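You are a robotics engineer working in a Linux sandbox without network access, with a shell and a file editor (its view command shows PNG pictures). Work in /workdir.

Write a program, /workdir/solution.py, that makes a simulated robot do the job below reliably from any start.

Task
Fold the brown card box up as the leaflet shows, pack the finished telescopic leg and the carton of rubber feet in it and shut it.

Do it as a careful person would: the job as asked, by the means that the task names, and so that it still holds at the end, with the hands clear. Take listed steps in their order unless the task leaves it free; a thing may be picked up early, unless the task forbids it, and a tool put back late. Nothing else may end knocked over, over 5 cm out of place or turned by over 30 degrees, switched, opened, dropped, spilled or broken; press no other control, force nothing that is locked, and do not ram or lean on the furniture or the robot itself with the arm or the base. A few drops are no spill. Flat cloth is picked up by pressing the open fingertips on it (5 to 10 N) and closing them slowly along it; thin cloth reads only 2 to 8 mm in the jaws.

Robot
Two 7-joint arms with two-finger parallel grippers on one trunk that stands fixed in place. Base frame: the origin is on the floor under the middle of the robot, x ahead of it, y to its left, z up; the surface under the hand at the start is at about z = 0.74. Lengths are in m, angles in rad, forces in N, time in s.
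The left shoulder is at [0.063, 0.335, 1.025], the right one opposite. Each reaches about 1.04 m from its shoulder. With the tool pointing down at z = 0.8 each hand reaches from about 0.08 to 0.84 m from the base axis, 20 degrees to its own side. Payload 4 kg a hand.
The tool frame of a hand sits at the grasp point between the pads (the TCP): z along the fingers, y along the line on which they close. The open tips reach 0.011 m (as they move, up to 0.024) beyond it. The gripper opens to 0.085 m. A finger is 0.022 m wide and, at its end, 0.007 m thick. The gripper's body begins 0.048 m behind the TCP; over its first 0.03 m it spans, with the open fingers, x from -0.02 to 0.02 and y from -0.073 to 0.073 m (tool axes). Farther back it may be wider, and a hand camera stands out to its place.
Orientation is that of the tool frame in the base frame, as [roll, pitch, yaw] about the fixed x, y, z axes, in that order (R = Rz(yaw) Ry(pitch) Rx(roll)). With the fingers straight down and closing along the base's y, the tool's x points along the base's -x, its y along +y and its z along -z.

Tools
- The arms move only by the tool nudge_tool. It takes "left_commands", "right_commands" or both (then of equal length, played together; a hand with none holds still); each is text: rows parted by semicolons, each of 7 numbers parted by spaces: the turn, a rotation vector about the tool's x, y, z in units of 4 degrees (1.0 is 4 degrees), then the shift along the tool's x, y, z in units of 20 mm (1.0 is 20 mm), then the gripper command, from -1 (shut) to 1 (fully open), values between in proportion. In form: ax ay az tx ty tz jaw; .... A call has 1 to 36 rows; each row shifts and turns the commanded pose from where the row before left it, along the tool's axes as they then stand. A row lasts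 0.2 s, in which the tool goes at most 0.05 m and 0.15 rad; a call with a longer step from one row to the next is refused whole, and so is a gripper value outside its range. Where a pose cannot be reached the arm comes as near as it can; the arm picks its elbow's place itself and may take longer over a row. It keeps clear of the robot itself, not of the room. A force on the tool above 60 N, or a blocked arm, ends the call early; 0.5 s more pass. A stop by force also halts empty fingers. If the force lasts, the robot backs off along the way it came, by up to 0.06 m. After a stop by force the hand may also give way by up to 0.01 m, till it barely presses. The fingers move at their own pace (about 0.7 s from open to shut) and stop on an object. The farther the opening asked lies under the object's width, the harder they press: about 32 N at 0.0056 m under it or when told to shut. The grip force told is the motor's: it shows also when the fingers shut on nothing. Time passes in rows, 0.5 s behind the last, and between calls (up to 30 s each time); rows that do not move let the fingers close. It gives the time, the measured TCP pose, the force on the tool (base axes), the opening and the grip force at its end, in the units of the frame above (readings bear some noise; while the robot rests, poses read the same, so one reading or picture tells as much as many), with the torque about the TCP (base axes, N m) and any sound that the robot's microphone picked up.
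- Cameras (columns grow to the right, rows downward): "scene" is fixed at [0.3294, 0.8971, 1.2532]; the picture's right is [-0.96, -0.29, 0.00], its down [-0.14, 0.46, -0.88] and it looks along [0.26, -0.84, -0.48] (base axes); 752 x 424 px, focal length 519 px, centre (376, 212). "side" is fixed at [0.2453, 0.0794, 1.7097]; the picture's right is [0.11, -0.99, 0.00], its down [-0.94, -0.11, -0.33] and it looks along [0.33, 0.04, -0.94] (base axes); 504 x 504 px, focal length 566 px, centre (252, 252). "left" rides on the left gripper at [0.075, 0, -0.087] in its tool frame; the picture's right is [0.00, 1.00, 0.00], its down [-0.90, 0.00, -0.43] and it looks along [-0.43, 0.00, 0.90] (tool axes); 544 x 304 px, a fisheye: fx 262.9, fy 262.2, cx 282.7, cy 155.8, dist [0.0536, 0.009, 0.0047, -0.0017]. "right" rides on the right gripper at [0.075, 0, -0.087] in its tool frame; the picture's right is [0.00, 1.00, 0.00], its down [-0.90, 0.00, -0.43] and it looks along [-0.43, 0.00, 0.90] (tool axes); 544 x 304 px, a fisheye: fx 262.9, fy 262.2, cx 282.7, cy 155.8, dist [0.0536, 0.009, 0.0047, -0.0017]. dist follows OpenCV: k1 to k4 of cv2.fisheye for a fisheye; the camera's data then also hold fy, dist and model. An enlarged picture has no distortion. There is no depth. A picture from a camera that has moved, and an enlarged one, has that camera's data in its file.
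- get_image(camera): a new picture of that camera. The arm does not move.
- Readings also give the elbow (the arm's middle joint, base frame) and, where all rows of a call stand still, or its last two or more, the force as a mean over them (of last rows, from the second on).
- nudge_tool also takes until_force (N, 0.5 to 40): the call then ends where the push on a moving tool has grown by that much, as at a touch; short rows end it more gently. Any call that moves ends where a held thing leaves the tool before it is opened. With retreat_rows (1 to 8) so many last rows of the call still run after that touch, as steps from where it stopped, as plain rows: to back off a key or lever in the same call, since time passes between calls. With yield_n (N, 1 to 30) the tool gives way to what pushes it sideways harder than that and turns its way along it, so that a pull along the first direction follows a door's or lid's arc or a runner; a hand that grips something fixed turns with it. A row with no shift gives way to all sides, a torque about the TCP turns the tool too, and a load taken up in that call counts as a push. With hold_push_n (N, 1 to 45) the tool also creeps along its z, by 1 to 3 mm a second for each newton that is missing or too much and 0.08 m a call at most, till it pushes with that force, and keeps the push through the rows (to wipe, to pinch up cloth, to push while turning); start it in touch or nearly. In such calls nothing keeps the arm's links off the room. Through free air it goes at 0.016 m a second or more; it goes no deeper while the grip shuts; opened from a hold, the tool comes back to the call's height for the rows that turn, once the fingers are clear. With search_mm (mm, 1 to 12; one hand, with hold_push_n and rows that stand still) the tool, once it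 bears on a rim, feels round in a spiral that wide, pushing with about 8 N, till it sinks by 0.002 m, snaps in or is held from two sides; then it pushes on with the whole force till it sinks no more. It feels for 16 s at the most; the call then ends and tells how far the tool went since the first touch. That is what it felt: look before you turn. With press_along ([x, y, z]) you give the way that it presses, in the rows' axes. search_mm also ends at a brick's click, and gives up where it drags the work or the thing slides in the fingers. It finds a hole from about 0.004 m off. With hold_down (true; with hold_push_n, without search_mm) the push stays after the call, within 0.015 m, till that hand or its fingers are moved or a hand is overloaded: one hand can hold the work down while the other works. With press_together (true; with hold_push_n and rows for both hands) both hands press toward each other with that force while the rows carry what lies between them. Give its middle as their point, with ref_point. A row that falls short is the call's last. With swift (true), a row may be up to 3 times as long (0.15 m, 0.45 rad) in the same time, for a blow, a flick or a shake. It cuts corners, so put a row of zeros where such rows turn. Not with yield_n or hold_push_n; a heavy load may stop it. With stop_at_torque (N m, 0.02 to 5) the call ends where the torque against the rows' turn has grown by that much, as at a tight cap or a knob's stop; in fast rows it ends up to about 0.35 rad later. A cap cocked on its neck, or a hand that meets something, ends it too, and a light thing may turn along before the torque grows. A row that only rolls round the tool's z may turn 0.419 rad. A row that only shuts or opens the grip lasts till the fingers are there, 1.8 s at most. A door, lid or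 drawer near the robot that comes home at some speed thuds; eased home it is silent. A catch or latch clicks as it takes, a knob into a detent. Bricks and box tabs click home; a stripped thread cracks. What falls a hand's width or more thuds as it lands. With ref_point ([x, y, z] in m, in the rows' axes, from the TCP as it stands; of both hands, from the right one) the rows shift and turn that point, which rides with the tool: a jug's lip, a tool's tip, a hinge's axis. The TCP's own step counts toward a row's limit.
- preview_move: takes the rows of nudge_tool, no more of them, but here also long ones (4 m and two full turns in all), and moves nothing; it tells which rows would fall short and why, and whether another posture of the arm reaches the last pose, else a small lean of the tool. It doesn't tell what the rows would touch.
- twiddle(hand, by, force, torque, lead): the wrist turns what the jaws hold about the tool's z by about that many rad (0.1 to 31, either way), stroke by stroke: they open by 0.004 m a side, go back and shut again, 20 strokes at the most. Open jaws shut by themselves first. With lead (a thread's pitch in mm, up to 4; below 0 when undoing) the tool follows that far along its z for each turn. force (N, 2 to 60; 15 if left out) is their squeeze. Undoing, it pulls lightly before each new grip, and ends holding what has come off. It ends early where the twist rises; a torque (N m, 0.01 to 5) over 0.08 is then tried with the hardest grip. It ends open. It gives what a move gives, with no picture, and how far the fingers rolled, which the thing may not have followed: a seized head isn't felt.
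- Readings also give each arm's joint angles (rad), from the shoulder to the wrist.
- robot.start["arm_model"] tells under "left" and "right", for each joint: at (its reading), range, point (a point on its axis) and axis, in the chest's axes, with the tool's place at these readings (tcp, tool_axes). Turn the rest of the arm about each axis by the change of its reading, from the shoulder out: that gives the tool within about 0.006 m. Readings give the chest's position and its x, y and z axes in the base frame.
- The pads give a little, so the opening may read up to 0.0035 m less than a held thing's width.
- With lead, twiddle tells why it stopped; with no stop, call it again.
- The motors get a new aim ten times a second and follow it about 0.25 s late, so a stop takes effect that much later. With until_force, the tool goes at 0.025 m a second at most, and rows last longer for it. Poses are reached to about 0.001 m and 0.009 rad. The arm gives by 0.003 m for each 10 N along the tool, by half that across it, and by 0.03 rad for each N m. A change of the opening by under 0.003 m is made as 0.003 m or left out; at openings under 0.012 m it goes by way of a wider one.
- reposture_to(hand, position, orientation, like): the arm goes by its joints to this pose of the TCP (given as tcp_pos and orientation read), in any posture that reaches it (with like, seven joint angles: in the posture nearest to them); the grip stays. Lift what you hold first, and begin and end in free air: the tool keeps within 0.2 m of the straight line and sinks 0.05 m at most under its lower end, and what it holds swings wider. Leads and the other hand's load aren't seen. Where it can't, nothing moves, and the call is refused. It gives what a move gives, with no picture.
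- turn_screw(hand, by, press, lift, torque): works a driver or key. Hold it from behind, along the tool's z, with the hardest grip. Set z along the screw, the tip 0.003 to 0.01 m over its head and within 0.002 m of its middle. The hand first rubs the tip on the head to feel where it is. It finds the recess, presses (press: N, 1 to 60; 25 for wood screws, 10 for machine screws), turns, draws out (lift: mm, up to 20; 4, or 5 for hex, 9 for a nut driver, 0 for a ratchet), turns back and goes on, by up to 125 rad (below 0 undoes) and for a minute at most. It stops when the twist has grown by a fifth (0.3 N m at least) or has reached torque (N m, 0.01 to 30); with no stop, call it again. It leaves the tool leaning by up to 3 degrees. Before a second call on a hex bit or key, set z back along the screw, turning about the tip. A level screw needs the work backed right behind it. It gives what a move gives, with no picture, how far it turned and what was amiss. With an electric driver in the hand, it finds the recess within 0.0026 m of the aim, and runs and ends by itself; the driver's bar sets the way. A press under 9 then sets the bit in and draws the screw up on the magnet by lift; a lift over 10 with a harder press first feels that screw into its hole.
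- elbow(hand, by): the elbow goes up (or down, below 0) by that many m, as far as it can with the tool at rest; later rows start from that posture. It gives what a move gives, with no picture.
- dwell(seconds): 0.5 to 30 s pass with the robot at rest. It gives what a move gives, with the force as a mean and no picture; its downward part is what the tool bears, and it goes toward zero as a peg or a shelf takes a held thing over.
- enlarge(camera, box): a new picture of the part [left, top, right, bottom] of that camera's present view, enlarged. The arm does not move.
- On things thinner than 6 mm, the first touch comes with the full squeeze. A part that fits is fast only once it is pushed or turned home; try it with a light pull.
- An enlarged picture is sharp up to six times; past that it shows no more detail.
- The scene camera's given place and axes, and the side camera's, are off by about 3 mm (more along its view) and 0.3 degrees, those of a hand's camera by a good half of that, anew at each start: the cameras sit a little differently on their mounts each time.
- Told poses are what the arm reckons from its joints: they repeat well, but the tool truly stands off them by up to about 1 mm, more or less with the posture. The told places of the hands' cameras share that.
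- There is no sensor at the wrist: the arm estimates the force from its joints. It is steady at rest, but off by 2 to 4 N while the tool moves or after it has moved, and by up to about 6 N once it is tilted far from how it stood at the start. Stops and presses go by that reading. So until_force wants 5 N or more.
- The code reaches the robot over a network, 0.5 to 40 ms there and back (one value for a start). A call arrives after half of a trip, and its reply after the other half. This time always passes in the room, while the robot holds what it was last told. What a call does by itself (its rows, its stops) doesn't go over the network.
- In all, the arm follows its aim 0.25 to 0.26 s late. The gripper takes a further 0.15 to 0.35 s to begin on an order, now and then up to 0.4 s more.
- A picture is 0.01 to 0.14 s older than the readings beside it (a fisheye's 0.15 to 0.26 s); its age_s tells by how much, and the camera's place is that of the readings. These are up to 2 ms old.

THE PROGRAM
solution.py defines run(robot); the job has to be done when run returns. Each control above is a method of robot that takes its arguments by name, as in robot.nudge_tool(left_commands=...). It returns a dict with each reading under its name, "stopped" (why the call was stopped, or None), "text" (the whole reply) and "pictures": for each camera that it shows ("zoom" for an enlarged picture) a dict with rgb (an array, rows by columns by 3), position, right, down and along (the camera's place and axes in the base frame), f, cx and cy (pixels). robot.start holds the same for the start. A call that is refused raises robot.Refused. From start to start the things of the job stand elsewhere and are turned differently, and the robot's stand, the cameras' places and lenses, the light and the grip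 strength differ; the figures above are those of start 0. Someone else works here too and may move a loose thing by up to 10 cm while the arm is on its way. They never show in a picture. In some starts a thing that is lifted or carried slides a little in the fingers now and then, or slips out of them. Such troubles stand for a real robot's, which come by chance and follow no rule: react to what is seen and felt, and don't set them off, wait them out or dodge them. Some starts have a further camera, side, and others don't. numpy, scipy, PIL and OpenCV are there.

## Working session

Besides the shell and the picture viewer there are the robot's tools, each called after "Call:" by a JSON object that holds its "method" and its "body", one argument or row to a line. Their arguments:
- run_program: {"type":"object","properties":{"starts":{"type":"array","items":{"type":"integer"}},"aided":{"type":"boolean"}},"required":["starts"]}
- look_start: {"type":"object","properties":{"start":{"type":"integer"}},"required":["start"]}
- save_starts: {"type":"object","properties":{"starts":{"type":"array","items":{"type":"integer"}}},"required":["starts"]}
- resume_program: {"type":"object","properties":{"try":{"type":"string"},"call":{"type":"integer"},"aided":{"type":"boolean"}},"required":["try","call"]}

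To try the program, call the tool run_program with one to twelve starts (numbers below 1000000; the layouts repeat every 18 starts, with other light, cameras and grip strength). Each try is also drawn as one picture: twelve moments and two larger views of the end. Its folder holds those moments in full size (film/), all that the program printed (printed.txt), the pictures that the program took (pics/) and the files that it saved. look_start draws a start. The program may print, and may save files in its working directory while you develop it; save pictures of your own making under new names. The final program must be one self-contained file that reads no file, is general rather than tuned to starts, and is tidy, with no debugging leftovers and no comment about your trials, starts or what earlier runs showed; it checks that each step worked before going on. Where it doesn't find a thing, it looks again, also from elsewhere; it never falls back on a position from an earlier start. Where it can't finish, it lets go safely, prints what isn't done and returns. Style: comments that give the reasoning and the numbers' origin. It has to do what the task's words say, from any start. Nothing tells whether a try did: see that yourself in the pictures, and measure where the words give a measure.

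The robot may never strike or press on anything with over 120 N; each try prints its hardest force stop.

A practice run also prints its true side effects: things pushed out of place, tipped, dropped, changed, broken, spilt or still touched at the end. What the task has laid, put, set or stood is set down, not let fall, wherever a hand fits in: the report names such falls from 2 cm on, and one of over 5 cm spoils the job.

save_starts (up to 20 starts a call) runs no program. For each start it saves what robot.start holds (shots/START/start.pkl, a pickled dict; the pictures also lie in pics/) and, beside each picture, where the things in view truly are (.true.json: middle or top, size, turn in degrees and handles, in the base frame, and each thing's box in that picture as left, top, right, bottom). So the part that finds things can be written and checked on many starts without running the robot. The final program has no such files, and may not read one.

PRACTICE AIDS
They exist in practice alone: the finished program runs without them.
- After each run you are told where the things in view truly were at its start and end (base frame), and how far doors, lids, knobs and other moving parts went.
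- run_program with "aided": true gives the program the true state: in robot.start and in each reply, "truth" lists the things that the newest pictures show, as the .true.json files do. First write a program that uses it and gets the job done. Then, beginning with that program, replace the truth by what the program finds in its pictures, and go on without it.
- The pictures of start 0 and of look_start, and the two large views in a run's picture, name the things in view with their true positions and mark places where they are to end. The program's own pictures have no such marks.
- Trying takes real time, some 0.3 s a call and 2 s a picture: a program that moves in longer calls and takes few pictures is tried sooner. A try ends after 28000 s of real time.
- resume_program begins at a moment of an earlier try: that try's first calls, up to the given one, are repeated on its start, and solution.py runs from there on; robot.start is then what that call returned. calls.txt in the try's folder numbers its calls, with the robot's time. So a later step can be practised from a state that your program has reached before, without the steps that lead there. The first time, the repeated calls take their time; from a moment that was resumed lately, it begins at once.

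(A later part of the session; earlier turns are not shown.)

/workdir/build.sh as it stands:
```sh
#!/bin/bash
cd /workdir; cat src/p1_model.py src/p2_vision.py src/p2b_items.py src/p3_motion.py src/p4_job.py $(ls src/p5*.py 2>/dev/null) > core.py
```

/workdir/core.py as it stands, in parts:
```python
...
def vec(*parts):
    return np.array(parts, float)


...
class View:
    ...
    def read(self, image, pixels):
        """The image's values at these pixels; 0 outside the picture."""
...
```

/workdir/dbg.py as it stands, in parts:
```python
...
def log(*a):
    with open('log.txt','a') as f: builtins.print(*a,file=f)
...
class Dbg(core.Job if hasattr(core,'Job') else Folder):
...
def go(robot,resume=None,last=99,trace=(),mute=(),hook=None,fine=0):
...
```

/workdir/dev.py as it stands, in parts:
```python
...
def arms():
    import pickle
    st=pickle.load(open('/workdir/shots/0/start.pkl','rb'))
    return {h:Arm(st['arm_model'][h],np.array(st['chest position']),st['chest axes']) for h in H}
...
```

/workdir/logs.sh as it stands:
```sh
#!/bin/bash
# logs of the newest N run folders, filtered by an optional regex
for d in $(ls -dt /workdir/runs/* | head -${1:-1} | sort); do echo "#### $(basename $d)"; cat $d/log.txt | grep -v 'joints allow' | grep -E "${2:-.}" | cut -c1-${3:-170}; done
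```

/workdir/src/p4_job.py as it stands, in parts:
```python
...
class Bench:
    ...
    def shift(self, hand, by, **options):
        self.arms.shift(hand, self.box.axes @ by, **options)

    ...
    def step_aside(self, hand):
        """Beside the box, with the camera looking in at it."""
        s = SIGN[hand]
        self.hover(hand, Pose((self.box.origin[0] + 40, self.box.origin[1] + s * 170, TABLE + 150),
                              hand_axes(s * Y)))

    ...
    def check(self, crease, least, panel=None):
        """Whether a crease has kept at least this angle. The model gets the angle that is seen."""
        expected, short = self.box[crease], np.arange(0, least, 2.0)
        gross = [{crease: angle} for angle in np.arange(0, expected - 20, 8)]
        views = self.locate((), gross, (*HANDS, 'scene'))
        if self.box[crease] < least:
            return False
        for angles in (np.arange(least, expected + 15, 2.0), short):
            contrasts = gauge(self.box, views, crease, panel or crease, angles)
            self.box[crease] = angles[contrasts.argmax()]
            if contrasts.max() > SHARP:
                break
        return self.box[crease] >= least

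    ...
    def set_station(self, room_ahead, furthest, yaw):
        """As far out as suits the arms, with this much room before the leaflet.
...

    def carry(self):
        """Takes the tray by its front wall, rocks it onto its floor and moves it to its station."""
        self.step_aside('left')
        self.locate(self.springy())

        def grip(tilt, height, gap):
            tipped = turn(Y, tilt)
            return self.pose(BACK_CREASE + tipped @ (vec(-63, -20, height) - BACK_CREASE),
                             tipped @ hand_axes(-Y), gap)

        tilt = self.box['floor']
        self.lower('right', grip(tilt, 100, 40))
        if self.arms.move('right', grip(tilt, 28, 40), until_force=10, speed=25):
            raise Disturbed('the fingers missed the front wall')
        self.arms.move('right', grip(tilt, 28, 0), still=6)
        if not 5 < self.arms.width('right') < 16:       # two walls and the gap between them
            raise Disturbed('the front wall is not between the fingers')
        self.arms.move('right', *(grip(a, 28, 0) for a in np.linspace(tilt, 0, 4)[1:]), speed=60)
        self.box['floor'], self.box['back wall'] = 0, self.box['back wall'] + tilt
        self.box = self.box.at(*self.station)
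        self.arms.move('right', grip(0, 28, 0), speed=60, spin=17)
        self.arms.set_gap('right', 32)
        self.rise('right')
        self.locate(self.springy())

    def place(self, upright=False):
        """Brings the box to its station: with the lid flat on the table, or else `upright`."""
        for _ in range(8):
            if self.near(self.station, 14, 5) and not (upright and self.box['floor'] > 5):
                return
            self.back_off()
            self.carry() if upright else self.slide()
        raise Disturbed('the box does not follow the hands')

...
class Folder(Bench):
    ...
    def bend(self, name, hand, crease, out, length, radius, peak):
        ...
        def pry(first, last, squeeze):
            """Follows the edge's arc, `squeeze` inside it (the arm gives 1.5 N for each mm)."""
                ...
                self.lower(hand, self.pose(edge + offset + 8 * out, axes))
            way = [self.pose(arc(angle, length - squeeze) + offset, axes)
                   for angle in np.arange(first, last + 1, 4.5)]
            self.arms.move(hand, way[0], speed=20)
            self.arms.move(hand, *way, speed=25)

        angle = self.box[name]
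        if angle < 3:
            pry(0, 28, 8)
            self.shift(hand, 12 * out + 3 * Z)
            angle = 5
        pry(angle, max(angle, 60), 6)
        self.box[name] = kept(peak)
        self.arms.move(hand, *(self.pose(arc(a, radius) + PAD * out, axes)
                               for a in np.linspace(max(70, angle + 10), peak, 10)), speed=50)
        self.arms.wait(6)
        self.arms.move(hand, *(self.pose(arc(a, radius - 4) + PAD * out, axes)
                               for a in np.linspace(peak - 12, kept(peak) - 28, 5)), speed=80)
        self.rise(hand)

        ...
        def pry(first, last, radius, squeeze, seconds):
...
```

Call:
{"method": "run_program", "body": {
  "starts": [2,3,11,19],
  "aided": true
}}

```text
start 2: the program ran to its end; ended at 831 s after 527 calls; force stops 0; side effects: none; picture: runs/056_start2/film.png
truly, at the start (base frame, m): brown card box middle [0.564, 0.173, 0.741], turned -9.0 degrees; finished telescopic leg middle [0.588, -0.169, 0.76], turned -26.0 degrees; brown card box inside top [0.565, 0.174, 0.743], turned -9.0 degrees; carton of rubber feet middle [0.557, -0.223, 0.76], turned -26.0 degrees; brown card box left back ear middle [0.458, 0.284, 0.741], turned to 0.0 degrees (shut 90.0, open 0.0); order board middle [0.579, -0.2, 0.752], turned -116.0 degrees; brown card box left side middle [0.443, 0.192, 0.741], turned to -0.0 degrees (shut 90.0, open 0.0); brown card box back wall middle [0.579, 0.265, 0.741], turned to -0.0 degrees (shut 90.0, open 0.0); brown card box left lid wing middle [0.483, 0.372, 0.741], turned to 0.0 degrees (shut 90.0, open 0.0); brown card box lid middle [0.593, 0.352, 0.741], turned to -0.0 degrees (shut 90.0, open 0.0); brown card box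 left front ear middle [0.428, 0.101, 0.741], turned to -0.0 degrees (shut 90.0, open 0.0); brown card box front wall middle [0.55, 0.081, 0.741], turned to -0.0 degrees (shut 90.0, open 0.0); brown card box wall top middle [0.545, 0.051, 0.741], turned to -0.0 degrees (shut 90.0, open 0.0); brown card box inner wall middle [0.54, 0.022, 0.741], turned to 0.0 degrees (shut 90.0, open 0.0); brown card box right back ear middle [0.701, 0.245, 0.741], turned to 0.0 degrees (shut 90.0, open 0.0); brown card box lid flap middle [0.606, 0.434, 0.741], turned to 0.0 degrees (shut 90.0, open 0.0)
truly, at the end (base frame, m): brown card box middle [0.425, 0.188, 0.777], turned -89.0 degrees; finished telescopic leg middle [0.588, -0.169, 0.76], turned -26.0 degrees; brown card box inside top [0.427, 0.188, 0.777], turned -89.0 degrees; carton of rubber feet middle [0.557, -0.223, 0.76], turned -26.0 degrees; brown card box wall top middle [0.4, 0.187, 0.856], turned to 83.8 degrees (shut 90.0, open 0.0); brown card box inner wall middle [0.389, 0.187, 0.832], turned to 95.4 degrees (shut 90.0, open 0.0); brown card box front wall middle [0.383, 0.187, 0.835], turned to 89.5 degrees (shut 90.0, open 0.0); brown card box right side middle [0.442, 0.092, 0.799], turned to 89.8 degrees (shut 90.0, open 0.0); brown card box left side middle [0.437, 0.285, 0.799], turned to 89.8 degrees (shut 90.0, open 0.0); brown card box right back ear middle [0.496, 0.123, 0.765], turned to 87.3 degrees (shut 90.0, open 0.0); brown card box left back ear middle [0.492, 0.257, 0.765], turned to 87.0 degrees (shut 90.0, open 0.0); brown card box back wall middle [0.508, 0.19, 0.741], turned to 32.1 degrees (shut 90.0, open 0.0); brown card box left lid wing middle [0.597, 0.285, 0.761], turned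 to 88.1 degrees (shut 90.0, open 0.0); brown card box right lid wing middle [0.601, 0.1, 0.761], turned to 87.9 degrees (shut 90.0, open 0.0); brown card box lid middle [0.596, 0.192, 0.741], turned to -0.0 degrees (shut 90.0, open 0.0); brown card box lid flap middle [0.669, 0.194, 0.76], turned to 58.3 degrees (shut 90.0, open 0.0)
truly, parts that move: brown card box left back ear turns from 90 (shut) to 0 (open) degrees: 0 at the start, -45.5 to 149.8 on the way, 87 at the end; brown card box left side turns from 90 (shut) to 0 (open) degrees: -0 at the start, -0 to 151 on the way, 89.8 at the end; brown card box back wall turns from 90 (shut) to 0 (open) degrees: -0 at the start, -1.6 to 90.4 on the way, 32.1 at the end; brown card box left lid wing turns from 90 (shut) to 0 (open) degrees: 0 at the start, -0.1 to 150.3 on the way, 88.1 at the end; brown card box lid turns from 90 (shut) to 0 (open) degrees: -0 at the start, -0.1 to 1.2 on the way, -0 at the end; brown card box left front ear turns from 90 (shut) to 0 (open) degrees: -0 at the start, -45.5 to 147.7 on the way, 89.6 at the end; brown card box front wall turns from 90 (shut) to 0 (open) degrees: -0 at the start, -0 to 90.5 on the way, 89.5 at the end; brown card box wall top turns from 90 (shut) to 0 (open) degrees: -0 at the start, -0.1 to 98.3 on the way, 83.8 at the end

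start 3: the program ran to its end; ended at 722 s after 448 calls; force stops 0; side effects: none; picture: runs/056_start3/film.png
truly, at the start (base frame, m): brown card box middle [0.427, 0.155, 0.741], turned -84.0 degrees; finished telescopic leg middle [0.339, -0.197, 0.76], turned 91.0 degrees; brown card box inside top [0.429, 0.155, 0.743], turned -84.0 degrees; carton of rubber feet middle [0.401, -0.199, 0.76], turned 91.0 degrees; brown card box left back ear middle [0.506, 0.287, 0.741], turned to 0.0 degrees (shut 90.0, open 0.0); brown card box left side middle [0.414, 0.277, 0.741], turned to 0.0 degrees (shut 90.0, open 0.0); brown card box back wall middle [0.52, 0.164, 0.741], turned to -0.0 degrees (shut 90.0, open 0.0); brown card box left lid wing middle [0.599, 0.285, 0.741], turned to 0.0 degrees (shut 90.0, open 0.0); brown card box lid middle [0.607, 0.174, 0.741], turned to -0.0 degrees (shut 90.0, open 0.0); brown card box left front ear middle [0.322, 0.267, 0.741], turned to -0.0 degrees (shut 90.0, open 0.0); brown card box front wall middle [0.334, 0.145, 0.741], turned to -0.0 degrees (shut 90.0, open 0.0); order board middle [0.371, -0.19, 0.752], turned 1.0 degrees; brown card box wall top middle [0.305, 0.142, 0.741], turned to -0.0 degrees (shut 90.0, open 0.0); brown card box right back ear middle [0.532, 0.042, 0.741], turned to 0.0 degrees (shut 90.0, open 0.0); brown card box lid flap middle [0.69, 0.182, 0.741], turned to 0.0 degrees (shut 90.0, open 0.0); brown card box right side middle [0.44, 0.032, 0.741], turned to 0.0 degrees (shut 90.0, open 0.0)
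truly, at the end (base frame, m): brown card box middle [0.425, 0.189, 0.777], turned -89.0 degrees; finished telescopic leg middle [0.339, -0.197, 0.76], turned 91.0 degrees; brown card box inside top [0.427, 0.189, 0.777], turned -89.0 degrees; carton of rubber feet middle [0.401, -0.199, 0.76], turned 91.0 degrees; brown card box wall top middle [0.399, 0.189, 0.856], turned to 85.5 degrees (shut 90.0, open 0.0); brown card box inner wall middle [0.389, 0.189, 0.832], turned to 93.7 degrees (shut 90.0, open 0.0); brown card box front wall middle [0.382, 0.189, 0.835], turned to 89.5 degrees (shut 90.0, open 0.0); brown card box right side middle [0.44, 0.093, 0.799], turned to 90.0 degrees (shut 90.0, open 0.0); brown card box left side middle [0.438, 0.286, 0.799], turned to 90.1 degrees (shut 90.0, open 0.0); brown card box right back ear middle [0.495, 0.123, 0.765], turned to 86.1 degrees (shut 90.0, open 0.0); brown card box left back ear middle [0.493, 0.257, 0.765], turned to 87.3 degrees (shut 90.0, open 0.0); brown card box back wall middle [0.508, 0.19, 0.742], turned to 31.9 degrees (shut 90.0, open 0.0); brown card box left lid wing middle [0.598, 0.284, 0.761], turned to 88.2 degrees (shut 90.0, open 0.0); brown card box right lid wing middle [0.601, 0.098, 0.761], turned to 87.2 degrees (shut 90.0, open 0.0); brown card box lid middle [0.596, 0.191, 0.742], turned to -0.0 degrees (shut 90.0, open 0.0); brown card box lid flap middle [0.669, 0.192, 0.76], turned to 58.8 degrees (shut 90.0, open 0.0)
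truly, parts that move: brown card box left back ear turns from 90 (shut) to 0 (open) degrees: 0 at the start, -39.6 to 150.4 on the way, 87.3 at the end; brown card box left side turns from 90 (shut) to 0 (open) degrees: 0 at the start, 0 to 149.7 on the way, 90.1 at the end; brown card box back wall turns from 90 (shut) to 0 (open) degrees: -0 at the start, -1.4 to 90.5 on the way, 31.9 at the end; brown card box left lid wing turns from 90 (shut) to 0 (open) degrees: 0 at the start, -0.1 to 150.4 on the way, 88.2 at the end; brown card box lid turns from 90 (shut) to 0 (open) degrees: -0 at the start, -0.1 to 1 on the way, -0 at the end; brown card box left front ear turns from 90 (shut) to 0 (open) degrees: -0 at the start, -39.7 to 147.7 on the way, 89.6 at the end; brown card box front wall turns from 90 (shut) to 0 (open) degrees: -0 at the start, -0 to 90.6 on the way, 89.5 at the end; brown card box wall top turns from 90 (shut) to 0 (open) degrees: -0 at the start, -0 to 98.4 on the way, 85.5 at the end

start 11: the program ran to its end; ended at 758 s after 465 calls; force stops 0; side effects: none; picture: runs/056_start11/film.png
truly, at the start (base frame, m): brown card box middle [0.515, 0.115, 0.742], turned -74.0 degrees; finished telescopic leg middle [0.445, -0.154, 0.76], turned -74.0 degrees; brown card box inside top [0.516, 0.115, 0.743], turned -74.0 degrees; carton of rubber feet middle [0.385, -0.167, 0.76], turned -73.0 degrees; order board middle [0.416, -0.169, 0.752], turned -163.0 degrees; brown card box front wall middle [0.425, 0.089, 0.742], turned to -0.0 degrees (shut 90.0, open 0.0); brown card box wall top middle [0.396, 0.081, 0.741], turned to 0.0 degrees (shut 90.0, open 0.0); brown card box left front ear middle [0.392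, 0.208, 0.742], turned to -0.0 degrees (shut 90.0, open 0.0); brown card box inner wall middle [0.368, 0.073, 0.741], turned to 0.0 degrees (shut 90.0, open 0.0); brown card box left side middle [0.481, 0.233, 0.742], turned to -0.0 degrees (shut 90.0, open 0.0); brown card box back wall middle [0.604, 0.141, 0.742], turned to 0.0 degrees (shut 90.0, open 0.0); brown card box right front ear middle [0.46, -0.029, 0.742], turned to -0.0 degrees (shut 90.0, open 0.0); brown card box right side middle [0.549, -0.003, 0.742], turned to -0.0 degrees (shut 90.0, open 0.0); brown card box left back ear middle [0.57, 0.259, 0.741], turned to 0.0 degrees (shut 90.0, open 0.0); brown card box right back ear middle [0.638, 0.022, 0.741], turned to 0.0 degrees (shut 90.0, open 0.0); brown card box lid middle [0.689, 0.165, 0.742], turned to -0.0 degrees (shut 90.0, open 0.0)
truly, at the end (base frame, m): brown card box middle [0.424, 0.189, 0.777], turned -89.0 degrees; finished telescopic leg middle [0.445, -0.154, 0.76], turned -74.0 degrees; brown card box inside top [0.426, 0.189, 0.778], turned -89.0 degrees; carton of rubber feet middle [0.385, -0.167, 0.76], turned -73.0 degrees; brown card box wall top middle [0.399, 0.189, 0.857], turned to 83.8 degrees (shut 90.0, open 0.0); brown card box inner wall middle [0.389, 0.189, 0.833], turned to 95.3 degrees (shut 90.0, open 0.0); brown card box front wall middle [0.382, 0.189, 0.836], turned to 89.5 degrees (shut 90.0, open 0.0); brown card box right side middle [0.439, 0.093, 0.8], turned to 89.9 degrees (shut 90.0, open 0.0); brown card box left side middle [0.437, 0.286, 0.8], turned to 90.0 degrees (shut 90.0, open 0.0); brown card box right back ear middle [0.493, 0.123, 0.765], turned to 87.8 degrees (shut 90.0, open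 0.0); brown card box left back ear middle [0.492, 0.257, 0.765], turned to 86.0 degrees (shut 90.0, open 0.0); brown card box back wall middle [0.507, 0.19, 0.741], turned to 32.6 degrees (shut 90.0, open 0.0); brown card box left lid wing middle [0.597, 0.284, 0.761], turned to 87.7 degrees (shut 90.0, open 0.0); brown card box right lid wing middle [0.599, 0.098, 0.761], turned to 86.7 degrees (shut 90.0, open 0.0); brown card box lid middle [0.595, 0.191, 0.742], turned to -0.0 degrees (shut 90.0, open 0.0); brown card box lid flap middle [0.668, 0.192, 0.76], turned to 58.2 degrees (shut 90.0, open 0.0)
truly, parts that move: brown card box front wall turns from 90 (shut) to 0 (open) degrees: -0 at the start, -0 to 90.7 on the way, 89.5 at the end; brown card box wall top turns from 90 (shut) to 0 (open) degrees: 0 at the start, 0 to 98.2 on the way, 83.8 at the end; brown card box left front ear turns from 90 (shut) to 0 (open) degrees: -0 at the start, -37 to 151.5 on the way, 89.6 at the end; brown card box inner wall turns from 90 (shut) to 0 (open) degrees: 0 at the start, 0 to 107.8 on the way, 95.3 at the end; brown card box left side turns from 90 (shut) to 0 (open) degrees: -0 at the start, -0 to 149 on the way, 90 at the end; brown card box back wall turns from 90 (shut) to 0 (open) degrees: 0 at the start, -1.4 to 90.5 on the way, 32.6 at the end; brown card box right front ear turns from 90 (shut) to 0 (open) degrees: -0 at the start, -29 to 149.8 on the way, 89.6 at the end; brown card box right side turns from 90 (shut) to 0 (open) degrees: -0 at the start, -0 to 147.2 on the way, 89.9 at the end

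start 19: the program ran to its end; ended at 839 s after 499 calls; force stops 0; side effects: spares box lid is still touched; picture: runs/056_start19/film.png
truly, at the start (base frame, m): brown card box middle [0.38, 0.163, 0.741], turned -61.0 degrees; finished telescopic leg middle [0.449, -0.098, 0.76], turned 22.0 degrees; brown card box inside top [0.381, 0.164, 0.743], turned -61.0 degrees; carton of rubber feet middle [0.469, -0.157, 0.76], turned 22.0 degrees; brown card box lid middle [0.538, 0.252, 0.741], turned to -0.0 degrees (shut 90.0, open 0.0); brown card box left lid wing middle [0.486, 0.351, 0.741], turned to 0.0 degrees (shut 90.0, open 0.0); brown card box lid flap middle [0.611, 0.293, 0.741], turned to 0.0 degrees (shut 90.0, open 0.0); brown card box back wall middle [0.461, 0.209, 0.741], turned to -0.0 degrees (shut 90.0, open 0.0); order board middle [0.467, -0.126, 0.752], turned -68.0 degrees; brown card box left back ear middle [0.401, 0.316, 0.741], turned to 0.0 degrees (shut 90.0, open 0.0); brown card box right lid wing middle [0.595, 0.156, 0.741], turned to 0.0 degrees (shut 90.0, open 0.0); brown card box right back ear middle [0.521, 0.101, 0.741], turned to 0.0 degrees (shut 90.0, open 0.0); brown card box right front ear middle [0.359, 0.011, 0.741], turned to -0.0 degrees (shut 90.0, open 0.0); brown card box right side middle [0.44, 0.056, 0.741], turned to -0.0 degrees (shut 90.0, open 0.0); brown card box left side middle [0.32, 0.271, 0.741], turned to 0.0 degrees (shut 90.0, open 0.0); brown card box front wall middle [0.299, 0.118, 0.741], turned to -0.0 degrees (shut 90.0, open 0.0)
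truly, at the end (base frame, m): brown card box middle [0.41, 0.191, 0.778], turned -90.0 degrees; finished telescopic leg middle [0.449, -0.098, 0.76], turned 22.0 degrees; brown card box inside top [0.412, 0.191, 0.778], turned -90.0 degrees; carton of rubber feet middle [0.469, -0.157, 0.76], turned 22.0 degrees; brown card box lid middle [0.58, 0.19, 0.741], turned to 0.1 degrees (shut 90.0, open 0.0); brown card box left lid wing middle [0.583, 0.302, 0.742], turned to 0.6 degrees (shut 90.0, open 0.0); brown card box lid flap middle [0.664, 0.19, 0.742], turned to 0.3 degrees (shut 90.0, open 0.0); brown card box left back ear middle [0.479, 0.258, 0.764], turned to 86.1 degrees (shut 90.0, open 0.0); brown card box back wall middle [0.492, 0.19, 0.741], turned to 32.9 degrees (shut 90.0, open 0.0); brown card box right back ear middle [0.478, 0.123, 0.765], turned to 86.8 degrees (shut 90.0, open 0.0); brown card box right lid wing middle [0.583, 0.079, 0.741], turned to 0.0 degrees (shut 90.0, open 0.0); brown card box left side middle [0.424, 0.287, 0.8], turned to 90.2 degrees (shut 90.0, open 0.0); brown card box right side middle [0.424, 0.094, 0.8], turned to 89.8 degrees (shut 90.0, open 0.0); brown card box wall top middle [0.385, 0.191, 0.857], turned to 84.3 degrees (shut 90.0, open 0.0); brown card box left front ear middle [0.371, 0.258, 0.834], turned to 89.6 degrees (shut 90.0, open 0.0); brown card box inner wall middle [0.375, 0.191, 0.833], turned to 94.9 degrees (shut 90.0, open 0.0)
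truly, parts that move: brown card box lid turns from 90 (shut) to 0 (open) degrees: -0 at the start, -0.1 to 0.9 on the way, 0.1 at the end; brown card box left lid wing turns from 90 (shut) to 0 (open) degrees: 0 at the start, -0.1 to 0.6 on the way, 0.6 at the end; brown card box lid flap turns from 90 (shut) to 0 (open) degrees: 0 at the start, 0 to 0.3 on the way, 0.3 at the end; brown card box back wall turns from 90 (shut) to 0 (open) degrees: -0 at the start, -1.2 to 90.5 on the way, 32.9 at the end; brown card box left back ear turns from 90 (shut) to 0 (open) degrees: 0 at the start, -48.1 to 148.4 on the way, 86.1 at the end; brown card box right lid wing turns from 90 (shut) to 0 (open) degrees: 0 at the start, 0 to 0.2 on the way, 0 at the end; brown card box right back ear turns from 90 (shut) to 0 (open) degrees: 0 at the start, -29.8 to 149.9 on the way, 86.8 at the end; brown card box right front ear turns from 90 (shut) to 0 (open) degrees: -0 at the start, -29.9 to 150.2 on the way, 89.6 at the end
```

```bash
cd /workdir; ./logs.sh 4 'PRINT|STOP|REFUSED|TEXT|Error|Failed|crash|CHECK.*False' 200; sed -n '/== step 9/,$p' runs/056_start19/log.txt | cut -c1-150 | head -24;  sed -n '/== step 13/,$p' runs/056_start3/log.txt | cut -c1-150 | head -12
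```

```text
#### 056_start11
  TEXT 267 heard: click, click
  TEXT 400 right hand out of reach, approached as far as the arm can: row 6 (row 6: joint 4, 6 at its end (1 is at the shoulder); short by 0.026 m and 0.122 rad)
PRINT leg and carton packed: out of reach
  TEXT 413 right hand out of reach, approached as far as the arm can: row 6 (row 6: joint 6 at its end (1 is at the shoulder); short by 0.018 m and 0.07 rad)
PRINT leg and carton packed: out of reach
  TEXT 426 right hand out of reach, approached as far as the arm can: row 6 (row 6: joint 6 at its end (1 is at the shoulder); short by 0.018 m and 0.07 rad)
PRINT leg and carton packed: out of reach
  TEXT 439 right hand out of reach, approached as far as the arm can: row 6 (row 6: joint 6 at its end (1 is at the shoulder); short by 0.017 m and 0.07 rad)
PRINT leg and carton packed: out of reach
  TEXT 452 right hand out of reach, approached as far as the arm can: row 6 (row 6: joint 6 at its end (1 is at the shoulder); short by 0.017 m and 0.07 rad)
PRINT leg and carton packed: out of reach
  TEXT 465 right hand out of reach, approached as far as the arm can: row 6 (row 6: joint 6 at its end (1 is at the shoulder); short by 0.017 m and 0.07 rad)
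PRINT leg and carton packed: out of reach
    raise Failed('six attempts did not work')
core.Failed: six attempts did not work
crash 465 L(42 170 150)F(0 0 1)w0G21 R(12 -36 159)F(-1 -1 1)w40G0  box 11 -0 37 33 bw=33 fw=90 lbe=86 llw=88 ls=90 lf=58 rbe=88 rlw=87 rs=90 wt=84
#### 056_start19
  CHECK right side False got 3 true 0 from 62: 6 8 3 3 3 3 4 3 3 3 3 3 4
PRINT right side up: not yet as it should be
  CHECK right side False got 4 true 3 from 62: 6 8 3 3 3 4 4 2 4 4 3 3 4
PRINT right side up: not yet as it should be
  TEXT 307 heard: click, click
  CHECK right wing False got 0 true 0 from 63: 7 6 8 8 7 8 7 7 8 8 8 8 7
PRINT right wing in: not yet as it should be
  CHECK right wing False got 0 true 0 from 63: 8 7 7 8 8 10 9 7 9 9 9 8 8
PRINT right wing in: not yet as it should be
  CHECK right wing False got -0 true 0 from 63: 8 7 7 7 8 9 10 9 8 9 10 9 8
PRINT right wing in: not yet as it should be
  CHECK right wing False got 0 true 0 from 63: 8 7 8 8 8 9 10 8 7 8 8 8 9
PRINT right wing in: not yet as it should be
  CHECK right wing False got 0 true 0 from 63: 8 7 8 8 7 8 8 7 6 7 7 7 8
PRINT right wing in: not yet as it should be
  CHECK right wing False got 0 true 0 from 63: 8 7 7 8 6 8 8 6 7 8 8 7 7
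PRINT right wing in: not yet as it should be
    raise Failed('six attempts did not work')
core.Failed: six attempts did not work
crash 499 L(187 42 6)F(-1 3 29)w0G31 R(198 -121 150)F(1 0 -1)w0G32  box 12 1 38 33 bw=33 iw=95 lbe=86 lfe=90 ls=90 rbe=87 rs=90 wt=84
#### 056_start2
  CHECK left side False got 64 true 88 from 62: 32 30 16 7 6 7 11 34 40 53 48 16 4
PRINT left side up: not yet as it should be
  STOP 284 stopped in row 1 (right hand): the held thing left the tool; the commanded pose is now the measured one
  TEXT 303 heard: click, click
  CHECK flap False got 0 true 0 from 35: 2 2 2 2 2 3 3 3 5 7 8 11 14 19
PRINT flap in: not yet as it should be
  TEXT 461 right hand out of reach, approached as far as the arm can: row 5 (row 5: joint 4, 6 at its end (1 is at the shoulder); short by 0.008 m and 0.052 rad)
PRINT leg and carton packed: out of reach
  TEXT 474 right hand out of reach, approached as far as the arm can: row 6 (row 6: joint 6 at its end (1 is at the shoulder); short by 0.021 m and 0.07 rad)
PRINT leg and carton packed: out of reach
  TEXT 487 right hand out of reach, approached as far as the arm can: row 6 (row 6: joint 6 at its end (1 is at the shoulder); short by 0.018 m and 0.07 rad)
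PRINT leg and carton packed: out of reach
  TEXT 501 right hand out of reach, approached as far as the arm can: row 6 (row 6: joint 6 at its end (1 is at the shoulder); short by 0.018 m and 0.07 rad)
PRINT leg and carton packed: out of reach
  TEXT 514 right hand out of reach, approached as far as the arm can: row 6 (row 6: joint 6 at its end (1 is at the shoulder); short by 0.018 m and 0.07 rad)
PRINT leg and carton packed: out of reach
  TEXT 527 right hand out of reach, approached as far as the arm can: row 6 (row 6: joint 6 at its end (1 is at the shoulder); short by 0.017 m and 0.07 rad)
PRINT leg and carton packed: out of reach
    raise Failed('six attempts did not work')
core.Failed: six attempts did not work
crash 527 L(45 169 150)F(-1 -0 0)w0G20 R(11 -36 159)F(-1 -2 1)w40G0  box 11 1 37 32 bw=32 fw=90 lbe=87 llw=88 ls=90 lf=58 rbe=87 rlw=88 rs=90 wt=84
#### 056_start3
  STOP 231 stopped in row 1 (right hand): the held thing left the tool; the commanded pose is now the measured one
  TEXT 250 heard: click, click
  TEXT 383 right hand out of reach, approached as far as the arm can: row 5 (row 5: joint 4, 6 at its end (1 is at the shoulder); short by 0.005 m and 0.035 rad)
PRINT leg and carton packed: out of reach
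  TEXT 396 right hand out of reach, approached as far as the arm can: row 6 (row 6: joint 6 at its end (1 is at the shoulder); short by 0.017 m and 0.052 rad)
PRINT leg and carton packed: out of reach
  TEXT 409 right hand out of reach, approached as far as the arm can: row 6 (row 6: joint 6 at its end (1 is at the shoulder); short by 0.018 m and 0.07 rad)
PRINT leg and carton packed: out of reach
  TEXT 422 right hand out of reach, approached as far as the arm can: row 6 (row 6: joint 6 at its end (1 is at the shoulder); short by 0.017 m and 0.052 rad)
PRINT leg and carton packed: out of reach
  TEXT 435 right hand out of reach, approached as far as the arm can: row 6 (row 6: joint 6 at its end (1 is at the shoulder); short by 0.018 m and 0.07 rad)
PRINT leg and carton packed: out of reach
  TEXT 448 right hand out of reach, approached as far as the arm can: row 6 (row 6: joint 6 at its end (1 is at the shoulder); short by 0.018 m and 0.07 rad)
PRINT leg and carton packed: out of reach
    raise Failed('six attempts did not work')
core.Failed: six attempts did not work
crash 448 L(43 170 151)F(0 0 0)w0G20 R(11 -36 158)F(1 3 -0)w40G0  box 12 0 37 32 bw=32 fw=90 lbe=87 llw=88 ls=90 lf=59 rbe=86 rlw=87 rs=90 wt=86
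== step 9 back wall up call 309 t=497 real=393
  loc 316 [455.6 193.8  -0.1] err [ 0.4  0.6 -0.1] hits 337 0.98 x1
  loc 328 [393.5 190.7  -0.1] err [ 0.3 -0.1 -0.1] hits 239 0.98 x1
  loc 336 [394.3 190.3   0.2] err [ 0.8 -0.6  0.3] hits 145 0.99 x1
  loc 347 [398.5 190.5   0.1] err [ 1.2 -0.5  0.1] hits 277 0.99 x1 f 33/33
  CHECK floor True got 32 true 33 from 7: 25 53 6 5 18 11 4 6 22 41 23 7 4
  done 347 L(185 42 6)F(-3 4 30)w0G31 R(-69 -45 147)F(-0 1 -2)w0G32  box 10 1 38 33 bw=33 fw=90 iw=95 lbe=86 lfe=90 rbe=87 rfe=90 rs=90 wt=84
  worst gap 137@310 joint 39rj7@310 elbowy -121@325 j6 25@324
== step 10 right wing in call 347 t=562 real=445
  loc 373 [397.3 190.    0.1] err [-1.1 -1.9  0.5] hits 322 0.99 x1 rw 0/0
  CHECK right wing False got 0 true 0 from 63: 7 6 8 8 7 8 7 7 8 8 8 8 7
PRINT right wing in: not yet as it should be
  loc 399 [397.7 190.1   0. ] err [-0.6 -1.8  0.5] hits 319 0.99 x1 rw 0/0
  CHECK right wing False got 0 true 0 from 63: 8 7 7 8 8 10 9 7 9 9 9 8 8
PRINT right wing in: not yet as it should be
  loc 424 [398.  190.2   0. ] err [-0.3  0.2  0. ] hits 316 0.99 x1 rw -0/0
  CHECK right wing False got -0 true 0 from 63: 8 7 7 7 8 9 10 9 8 9 10 9 8
PRINT right wing in: not yet as it should be
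  loc 449 [398.1 190.1   0. ] err [-0.2  0.1  0. ] hits 322 0.99 x1 rw 0/0
  CHECK right wing False got 0 true 0 from 63: 8 7 8 8 8 9 10 8 7 8 8 8 9
PRINT right wing in: not yet as it should be
  loc 474 [398.2 190.1  -0. ] err [-0.1  0.1 -0. ] hits 316 0.99 x1 rw 0/0
  CHECK right wing False got 0 true 0 from 63: 8 7 8 8 7 8 8 7 6 7 7 7 8
PRINT right wing in: not yet as it should be
== step 13 leg and carton packed call 375 t=644 real=473
  loc 381 [413.4 188.9   0.7] err [-1.9 -1.1  0.2] hits 233 1.00 x1 f 32/32
  TEXT 383 right hand out of reach, approached as far as the arm can: row 5 (row 5: joint 4, 6 at its end (1 is at the shoulder); short by 0.005 m and
PRINT leg and carton packed: out of reach
  loc 395 [413.2 188.6   0.9] err [-2.2 -1.4  0.4] hits 197 0.99 x1 f 32/32
  TEXT 396 right hand out of reach, approached as far as the arm can: row 6 (row 6: joint 6 at its end (1 is at the shoulder); short by 0.017 m and 0.
PRINT leg and carton packed: out of reach
  loc 408 [412.9 188.8   0.8] err [-2.5 -1.2  0.4] hits 197 1.00 x1 f 32/32
  TEXT 409 right hand out of reach, approached as far as the arm can: row 6 (row 6: joint 6 at its end (1 is at the shoulder); short by 0.018 m and 0.
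PRINT leg and carton packed: out of reach
  loc 421 [413.1 188.8   0.9] err [-2.2 -1.2  0.4] hits 199 1.00 x1 f 32/32
  TEXT 422 right hand out of reach, approached as far as the arm can: row 6 (row 6: joint 6 at its end (1 is at the shoulder); short by 0.017 m and 0.
```

```bash
cd /workdir
python - <<'EOF'
p='/workdir/src/p4_job.py'; s=open(p).read()
a=s.index("    def carry(self):"); b=s.index("    def place(self")
t=s[a:b].replace("self.step_aside('left')","self.step_aside('RIGHT')").replace("'right'","'left'").replace("'RIGHT'","'right'").replace("vec(-63, -20, height)","vec(-63, 20, height)")
s=s[:a]+t+s[b:]
s=s.replace("""        if self.box[crease] < least:
            return False
        for angles""","""        if self.box[crease] < least - 25:       # the outline tells no finer than that
            return False
        for angles""")
open(p,'w').write(s)
EOF
./build.sh; cat > solution.py <<'EOF'
import sys; sys.path.insert(0,'/workdir')
import dbg
def hook(j):
    def do(name,attempt,station,options): j.set_station(*station); attempt()
    j.do=do
def run(robot): dbg.go(robot,resume=('056_start19',10),last=10,trace=(10,),fine=2,hook=hook,mute=('ear','side','wall','flap','left'))
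EOF
```

```text
(no output)
```

Call:
{"method": "resume_program", "body": {
  "try": "056_start19",
  "call": 347,
  "aided": true
}}

```text
start 19: the program ran to its end; ended at 562 s after 0 calls; force stops 0; side effects: spares box lid is still touched; picture: runs/057_start19/film.png
truly, at the start (base frame, m): brown card box middle [0.38, 0.163, 0.741], turned -61.0 degrees; finished telescopic leg middle [0.449, -0.098, 0.76], turned 22.0 degrees; brown card box inside top [0.381, 0.164, 0.743], turned -61.0 degrees; carton of rubber feet middle [0.469, -0.157, 0.76], turned 22.0 degrees; brown card box lid middle [0.538, 0.252, 0.741], turned to -0.0 degrees (shut 90.0, open 0.0); brown card box left lid wing middle [0.486, 0.351, 0.741], turned to 0.0 degrees (shut 90.0, open 0.0); brown card box lid flap middle [0.611, 0.293, 0.741], turned to 0.0 degrees (shut 90.0, open 0.0); brown card box back wall middle [0.461, 0.209, 0.741], turned to -0.0 degrees (shut 90.0, open 0.0); order board middle [0.467, -0.126, 0.752], turned -68.0 degrees; brown card box left back ear middle [0.401, 0.316, 0.741], turned to 0.0 degrees (shut 90.0, open 0.0); brown card box right lid wing middle [0.595, 0.156, 0.741], turned to 0.0 degrees (shut 90.0, open 0.0); brown card box right back ear middle [0.521, 0.101, 0.741], turned to 0.0 degrees (shut 90.0, open 0.0); brown card box right front ear middle [0.359, 0.011, 0.741], turned to -0.0 degrees (shut 90.0, open 0.0); brown card box right side middle [0.44, 0.056, 0.741], turned to -0.0 degrees (shut 90.0, open 0.0); brown card box left side middle [0.32, 0.271, 0.741], turned to 0.0 degrees (shut 90.0, open 0.0); brown card box front wall middle [0.299, 0.118, 0.741], turned to -0.0 degrees (shut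 90.0, open 0.0)
truly, at the end (base frame, m): brown card box middle [0.408, 0.191, 0.778], turned -90.0 degrees; finished telescopic leg middle [0.449, -0.098, 0.76], turned 22.0 degrees; brown card box inside top [0.411, 0.191, 0.778], turned -90.0 degrees; carton of rubber feet middle [0.469, -0.157, 0.76], turned 22.0 degrees; brown card box lid middle [0.579, 0.191, 0.741], turned to 0.1 degrees (shut 90.0, open 0.0); brown card box left lid wing middle [0.582, 0.302, 0.742], turned to 0.4 degrees (shut 90.0, open 0.0); brown card box wall top middle [0.384, 0.191, 0.857], turned to 84.2 degrees (shut 90.0, open 0.0); brown card box right front ear middle [0.369, 0.124, 0.834], turned to 89.6 degrees (shut 90.0, open 0.0); brown card box front wall middle [0.367, 0.191, 0.836], turned to 89.5 degrees (shut 90.0, open 0.0); brown card box lid flap middle [0.662, 0.191, 0.742], turned to 0.2 degrees (shut 90.0, open 0.0); brown card box inner wall middle [0.373, 0.191, 0.833], turned to 95.0 degrees (shut 90.0, open 0.0); brown card box left back ear middle [0.477, 0.258, 0.764], turned to 86.4 degrees (shut 90.0, open 0.0); brown card box back wall middle [0.491, 0.191, 0.741], turned to 32.7 degrees (shut 90.0, open 0.0); brown card box left front ear middle [0.369, 0.258, 0.834], turned to 89.6 degrees (shut 90.0, open 0.0); brown card box right side middle [0.423, 0.094, 0.8], turned to 90.1 degrees (shut 90.0, open 0.0); brown card box right back ear middle [0.477, 0.123, 0.765], turned to 87.0 degrees (shut 90.0, open 0.0)
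truly, parts that move: brown card box lid turns from 90 (shut) to 0 (open) degrees: -0 at the start, -0.1 to 0.9 on the way, 0.1 at the end; brown card box left lid wing turns from 90 (shut) to 0 (open) degrees: 0 at the start, -0.1 to 0.4 on the way, 0.4 at the end; brown card box lid flap turns from 90 (shut) to 0 (open) degrees: 0 at the start, 0 to 0.2 on the way, 0.2 at the end; brown card box back wall turns from 90 (shut) to 0 (open) degrees: -0 at the start, -1.2 to 90.5 on the way, 32.7 at the end; brown card box left back ear turns from 90 (shut) to 0 (open) degrees: 0 at the start, -48.1 to 148.4 on the way, 86.4 at the end; brown card box right lid wing turns from 90 (shut) to 0 (open) degrees: 0 at the start, 0 to 0.1 on the way, 0.1 at the end; brown card box right back ear turns from 90 (shut) to 0 (open) degrees: 0 at the start, -29.8 to 149.9 on the way, 87 at the end; brown card box right front ear turns from 90 (shut) to 0 (open) degrees: -0 at the start, -29.9 to 150.2 on the way, 89.6 at the end
```

```bash
cd /workdir; ./logs.sh 1 . 120 | sed 's/ g[0-9]* box.* 33 / /' | head -40
```

```text
#### 057_start19
Traceback (most recent call last):
  File "/workdir/dbg.py", line 131, in go
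    pickle.dump(j.state(),open('state%02d.pkl'%k,'wb')); p.trace=k in trace
    ~~~~~~~~~~~^^^^^^^^^^^^^^^^^^^^^^^^^^^^^^^^^^^^^^^^
AttributeError: Can't get local object 'hook.<locals>.do'
crash 347 R(-69 -45 147)F(-0 1 -2)w0G32  box 10 1 38 33 
```

```bash
cd /workdir; cat >> dbg.py <<'EOF'
def once():
    def do(j,name,attempt,station,options): j.set_station(*station); j.place(station[2]!=0) if not j.arms.pressing else 0; log('  RESULT',attempt())
    Dbg.do=do
EOF
cat > solution.py <<'EOF'
import sys; sys.path.insert(0,'/workdir')
import dbg
dbg.once()
def run(robot): dbg.go(robot,resume=('056_start19',10),last=10,trace=(10,),fine=2,mute=('ear','side','wall','flap','left'))
EOF
```

```text
(no output)
```

Call:
{"method": "resume_program", "body": {
  "try": "056_start19",
  "call": 347,
  "aided": true
}}

```text
start 19: the program ran to its end; ended at 620 s after 41 calls; force stops 0; side effects: spares box lid is still touched; picture: runs/058_start19/film.png
truly, at the start (base frame, m): brown card box middle [0.38, 0.163, 0.741], turned -61.0 degrees; finished telescopic leg middle [0.449, -0.098, 0.76], turned 22.0 degrees; brown card box inside top [0.381, 0.164, 0.743], turned -61.0 degrees; carton of rubber feet middle [0.469, -0.157, 0.76], turned 22.0 degrees; brown card box lid middle [0.538, 0.252, 0.741], turned to -0.0 degrees (shut 90.0, open 0.0); brown card box left lid wing middle [0.486, 0.351, 0.741], turned to 0.0 degrees (shut 90.0, open 0.0); brown card box lid flap middle [0.611, 0.293, 0.741], turned to 0.0 degrees (shut 90.0, open 0.0); brown card box back wall middle [0.461, 0.209, 0.741], turned to -0.0 degrees (shut 90.0, open 0.0); order board middle [0.467, -0.126, 0.752], turned -68.0 degrees; brown card box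 left back ear middle [0.401, 0.316, 0.741], turned to 0.0 degrees (shut 90.0, open 0.0); brown card box right lid wing middle [0.595, 0.156, 0.741], turned to 0.0 degrees (shut 90.0, open 0.0); brown card box right back ear middle [0.521, 0.101, 0.741], turned to 0.0 degrees (shut 90.0, open 0.0); brown card box right front ear middle [0.359, 0.011, 0.741], turned to -0.0 degrees (shut 90.0, open 0.0); brown card box right side middle [0.44, 0.056, 0.741], turned to -0.0 degrees (shut 90.0, open 0.0); brown card box left side middle [0.32, 0.271, 0.741], turned to 0.0 degrees (shut 90.0, open 0.0); brown card box front wall middle [0.299, 0.118, 0.741], turned to -0.0 degrees (shut 90.0, open 0.0)
truly, at the end (base frame, m): brown card box middle [0.409, 0.191, 0.778], turned -90.0 degrees; finished telescopic leg middle [0.449, -0.098, 0.76], turned 22.0 degrees; brown card box inside top [0.411, 0.191, 0.778], turned -90.0 degrees; carton of rubber feet middle [0.469, -0.157, 0.76], turned 22.0 degrees; brown card box lid middle [0.579, 0.191, 0.741], turned to 0.1 degrees (shut 90.0, open 0.0); brown card box left lid wing middle [0.582, 0.302, 0.742], turned to 0.5 degrees (shut 90.0, open 0.0); brown card box lid flap middle [0.663, 0.191, 0.742], turned to 0.2 degrees (shut 90.0, open 0.0); brown card box left back ear middle [0.478, 0.258, 0.764], turned to 86.3 degrees (shut 90.0, open 0.0); brown card box back wall middle [0.491, 0.191, 0.741], turned to 32.7 degrees (shut 90.0, open 0.0); brown card box right back ear middle [0.477, 0.123, 0.765], turned to 87.0 degrees (shut 90.0, open 0.0); brown card box right lid wing middle [0.582, 0.079, 0.741], turned to 0.0 degrees (shut 90.0, open 0.0); brown card box left side middle [0.423, 0.287, 0.8], turned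 to 90.4 degrees (shut 90.0, open 0.0); brown card box right side middle [0.423, 0.094, 0.8], turned to 90.1 degrees (shut 90.0, open 0.0); brown card box wall top middle [0.384, 0.191, 0.857], turned to 84.2 degrees (shut 90.0, open 0.0); brown card box inner wall middle [0.373, 0.191, 0.833], turned to 95.0 degrees (shut 90.0, open 0.0); brown card box front wall middle [0.367, 0.191, 0.836], turned to 89.5 degrees (shut 90.0, open 0.0)
truly, parts that move: brown card box lid turns from 90 (shut) to 0 (open) degrees: -0 at the start, -0 to 0.1 on the way, 0.1 at the end; brown card box left lid wing turns from 90 (shut) to 0 (open) degrees: 0 at the start, 0 to 0.5 on the way, 0.5 at the end; brown card box lid flap turns from 90 (shut) to 0 (open) degrees: 0 at the start, 0 to 0.2 on the way, 0.2 at the end; brown card box back wall turns from 90 (shut) to 0 (open) degrees: -0 at the start, -0 to 32.7 on the way, 32.7 at the end; brown card box left back ear turns from 90 (shut) to 0 (open) degrees: 0 at the start, 0 to 86.4 on the way, 86.3 at the end; brown card box right lid wing turns from 90 (shut) to 0 (open) degrees: 0 at the start, 0 to 7.8 on the way, 0 at the end; brown card box right back ear turns from 90 (shut) to 0 (open) degrees: 0 at the start, 0 to 87 on the way, 87 at the end; brown card box right front ear turns from 90 (shut) to 0 (open) degrees: -0 at the start, -0 to -0 on the way, -0 at the end
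```

```bash
cd /workdir; ./logs.sh 1 . 120 | sed 's/ g[0-9]* box.* 33 / /' | head -30
```

```text
#### 058_start19
== step 10 right wing in call 347 t=562 real=0
  . 348 R(-69 -45 148)F(0 0 -3)w0G32 
  . 349 R(199 -155 148)F(0 1 -1)w0G32 
  . 350 R(199 -155 148)F(-0 1 -2)w0G32 
  . 351 R(198 -155 6)F(-0 2 -0)w0G32 
  . 352 R(198 -155 -0)F(0 2 -1)w0G32 
  . 353 R(198 -155 0)F(0 2 -1)w0G31 
  . 354 R(198 -148 1)F(0 1 -1)w0G30 
  . 355 R(199 -148 0)F(-3 -10 1)w0G31 
  . 356 R(199 -148 0)F(-2 -9 -1)w0G30 
  . 357 R(199 -148 6)F(-2 -8 -2)w0G31 rlw=8
  . 358 R(198 -136 15)F(-0 0 -2)w0G32 
  . 359 R(199 -136 17)F(-1 1 -2)w0G32 
  . 360 R(198 -148 21)F(-0 1 -2)w0G32 
  . 361 R(199 -149 147)F(-0 0 -2)w0G33 
  . 362 R(198 -156 148)F(-1 1 -1)w0G32 
  . 363 R(198 -155 6)F(-0 0 -1)w0G32 
  . 364 R(198 -156 -0)F(-0 0 -2)w0G32 
  . 365 R(198 -156 0)F(-0 0 -2)w0G32 
  . 366 R(199 -148 0)F(-2 -1 -2)w0G31 
  . 367 R(199 -148 -0)F(-3 -7 1)w0G31 
  . 368 R(199 -148 1)F(-2 -6 -2)w0G31 
  . 369 R(199 -147 6)F(-2 -7 -4)w0G31 rlw=8
  . 370 R(198 -138 16)F(1 1 -2)w0G32 
  . 371 R(198 -135 20)F(-1 1 -2)w0G32 
  . 372 R(198 -132 25)F(-1 0 -1)w0G32 
  . 373 R(198 -127 30)F(-1 0 -2)w0G32 
  . 374 R(198 -124 31)F(-0 -0 -1)w0G32 
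  . 375 R(197 -112 38)F(-1 -0 -1)w0G33 
```

```bash
cd /workdir; python - <<'EOF'
p='/workdir/src/p4_job.py'; s=open(p).read()
s=s.replace("""            pry(0, 28, 8)
            self.shift(hand, 12 * out + 3 * Z)
            angle = 5
        pry(angle, max(angle, 60), 6)""","""            pry(0, 28, 13)
            self.shift(hand, 17 * out + 3 * Z)
            angle = 5
        pry(angle, max(angle, 60), 9)""")
open(p,'w').write(s)
EOF
./build.sh
```

```text
(no output)
```

Call:
{"method": "resume_program", "body": {
  "try": "056_start19",
  "call": 347,
  "aided": true
}}

```text
start 19: the program ran to its end; ended at 619 s after 41 calls; force stops 0; side effects: spares box lid is still touched; picture: runs/059_start19/film.png
truly, at the start (base frame, m): brown card box middle [0.38, 0.163, 0.741], turned -61.0 degrees; finished telescopic leg middle [0.449, -0.098, 0.76], turned 22.0 degrees; brown card box inside top [0.381, 0.164, 0.743], turned -61.0 degrees; carton of rubber feet middle [0.469, -0.157, 0.76], turned 22.0 degrees; brown card box lid middle [0.538, 0.252, 0.741], turned to -0.0 degrees (shut 90.0, open 0.0); brown card box left lid wing middle [0.486, 0.351, 0.741], turned to 0.0 degrees (shut 90.0, open 0.0); brown card box lid flap middle [0.611, 0.293, 0.741], turned to 0.0 degrees (shut 90.0, open 0.0); brown card box back wall middle [0.461, 0.209, 0.741], turned to -0.0 degrees (shut 90.0, open 0.0); order board middle [0.467, -0.126, 0.752], turned -68.0 degrees; brown card box left back ear middle [0.401, 0.316, 0.741], turned to 0.0 degrees (shut 90.0, open 0.0); brown card box right lid wing middle [0.595, 0.156, 0.741], turned to 0.0 degrees (shut 90.0, open 0.0); brown card box right back ear middle [0.521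, 0.101, 0.741], turned to 0.0 degrees (shut 90.0, open 0.0); brown card box right front ear middle [0.359, 0.011, 0.741], turned to -0.0 degrees (shut 90.0, open 0.0); brown card box right side middle [0.44, 0.056, 0.741], turned to -0.0 degrees (shut 90.0, open 0.0); brown card box left side middle [0.32, 0.271, 0.741], turned to 0.0 degrees (shut 90.0, open 0.0); brown card box front wall middle [0.299, 0.118, 0.741], turned to -0.0 degrees (shut 90.0, open 0.0)
truly, at the end (base frame, m): brown card box middle [0.41, 0.19, 0.778], turned -89.0 degrees; finished telescopic leg middle [0.449, -0.098, 0.76], turned 22.0 degrees; brown card box inside top [0.412, 0.19, 0.778], turned -89.0 degrees; carton of rubber feet middle [0.469, -0.157, 0.76], turned 22.0 degrees; brown card box lid middle [0.58, 0.192, 0.741], turned to 0.1 degrees (shut 90.0, open 0.0); brown card box left lid wing middle [0.582, 0.303, 0.742], turned to 0.5 degrees (shut 90.0, open 0.0); brown card box lid flap middle [0.664, 0.193, 0.741], turned to 0.2 degrees (shut 90.0, open 0.0); brown card box left back ear middle [0.478, 0.257, 0.764], turned to 86.3 degrees (shut 90.0, open 0.0); brown card box back wall middle [0.492, 0.191, 0.741], turned to 32.7 degrees (shut 90.0, open 0.0); brown card box right lid wing middle [0.585, 0.098, 0.761], turned to 86.2 degrees (shut 90.0, open 0.0); brown card box right back ear middle [0.479, 0.123, 0.765], turned to 87.0 degrees (shut 90.0, open 0.0); brown card box left side middle [0.423, 0.286, 0.8], turned to 90.4 degrees (shut 90.0, open 0.0); brown card box right side middle [0.425, 0.093, 0.8], turned to 90.1 degrees (shut 90.0, open 0.0); brown card box wall top middle [0.385, 0.189, 0.857], turned to 84.2 degrees (shut 90.0, open 0.0);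 brown card box inner wall middle [0.375, 0.189, 0.833], turned to 95.0 degrees (shut 90.0, open 0.0); brown card box front wall middle [0.368, 0.189, 0.836], turned to 89.5 degrees (shut 90.0, open 0.0)
truly, parts that move: brown card box lid turns from 90 (shut) to 0 (open) degrees: -0 at the start, -0 to 0.1 on the way, 0.1 at the end; brown card box left lid wing turns from 90 (shut) to 0 (open) degrees: 0 at the start, 0 to 0.5 on the way, 0.5 at the end; brown card box lid flap turns from 90 (shut) to 0 (open) degrees: 0 at the start, 0 to 0.2 on the way, 0.2 at the end; brown card box back wall turns from 90 (shut) to 0 (open) degrees: -0 at the start, -0 to 32.7 on the way, 32.7 at the end; brown card box left back ear turns from 90 (shut) to 0 (open) degrees: 0 at the start, 0 to 86.4 on the way, 86.3 at the end; brown card box right lid wing turns from 90 (shut) to 0 (open) degrees: 0 at the start, 0 to 147.4 on the way, 86.2 at the end; brown card box right back ear turns from 90 (shut) to 0 (open) degrees: 0 at the start, 0 to 87 on the way, 87 at the end; brown card box right front ear turns from 90 (shut) to 0 (open) degrees: -0 at the start, -0 to -0 on the way, -0 at the end
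```

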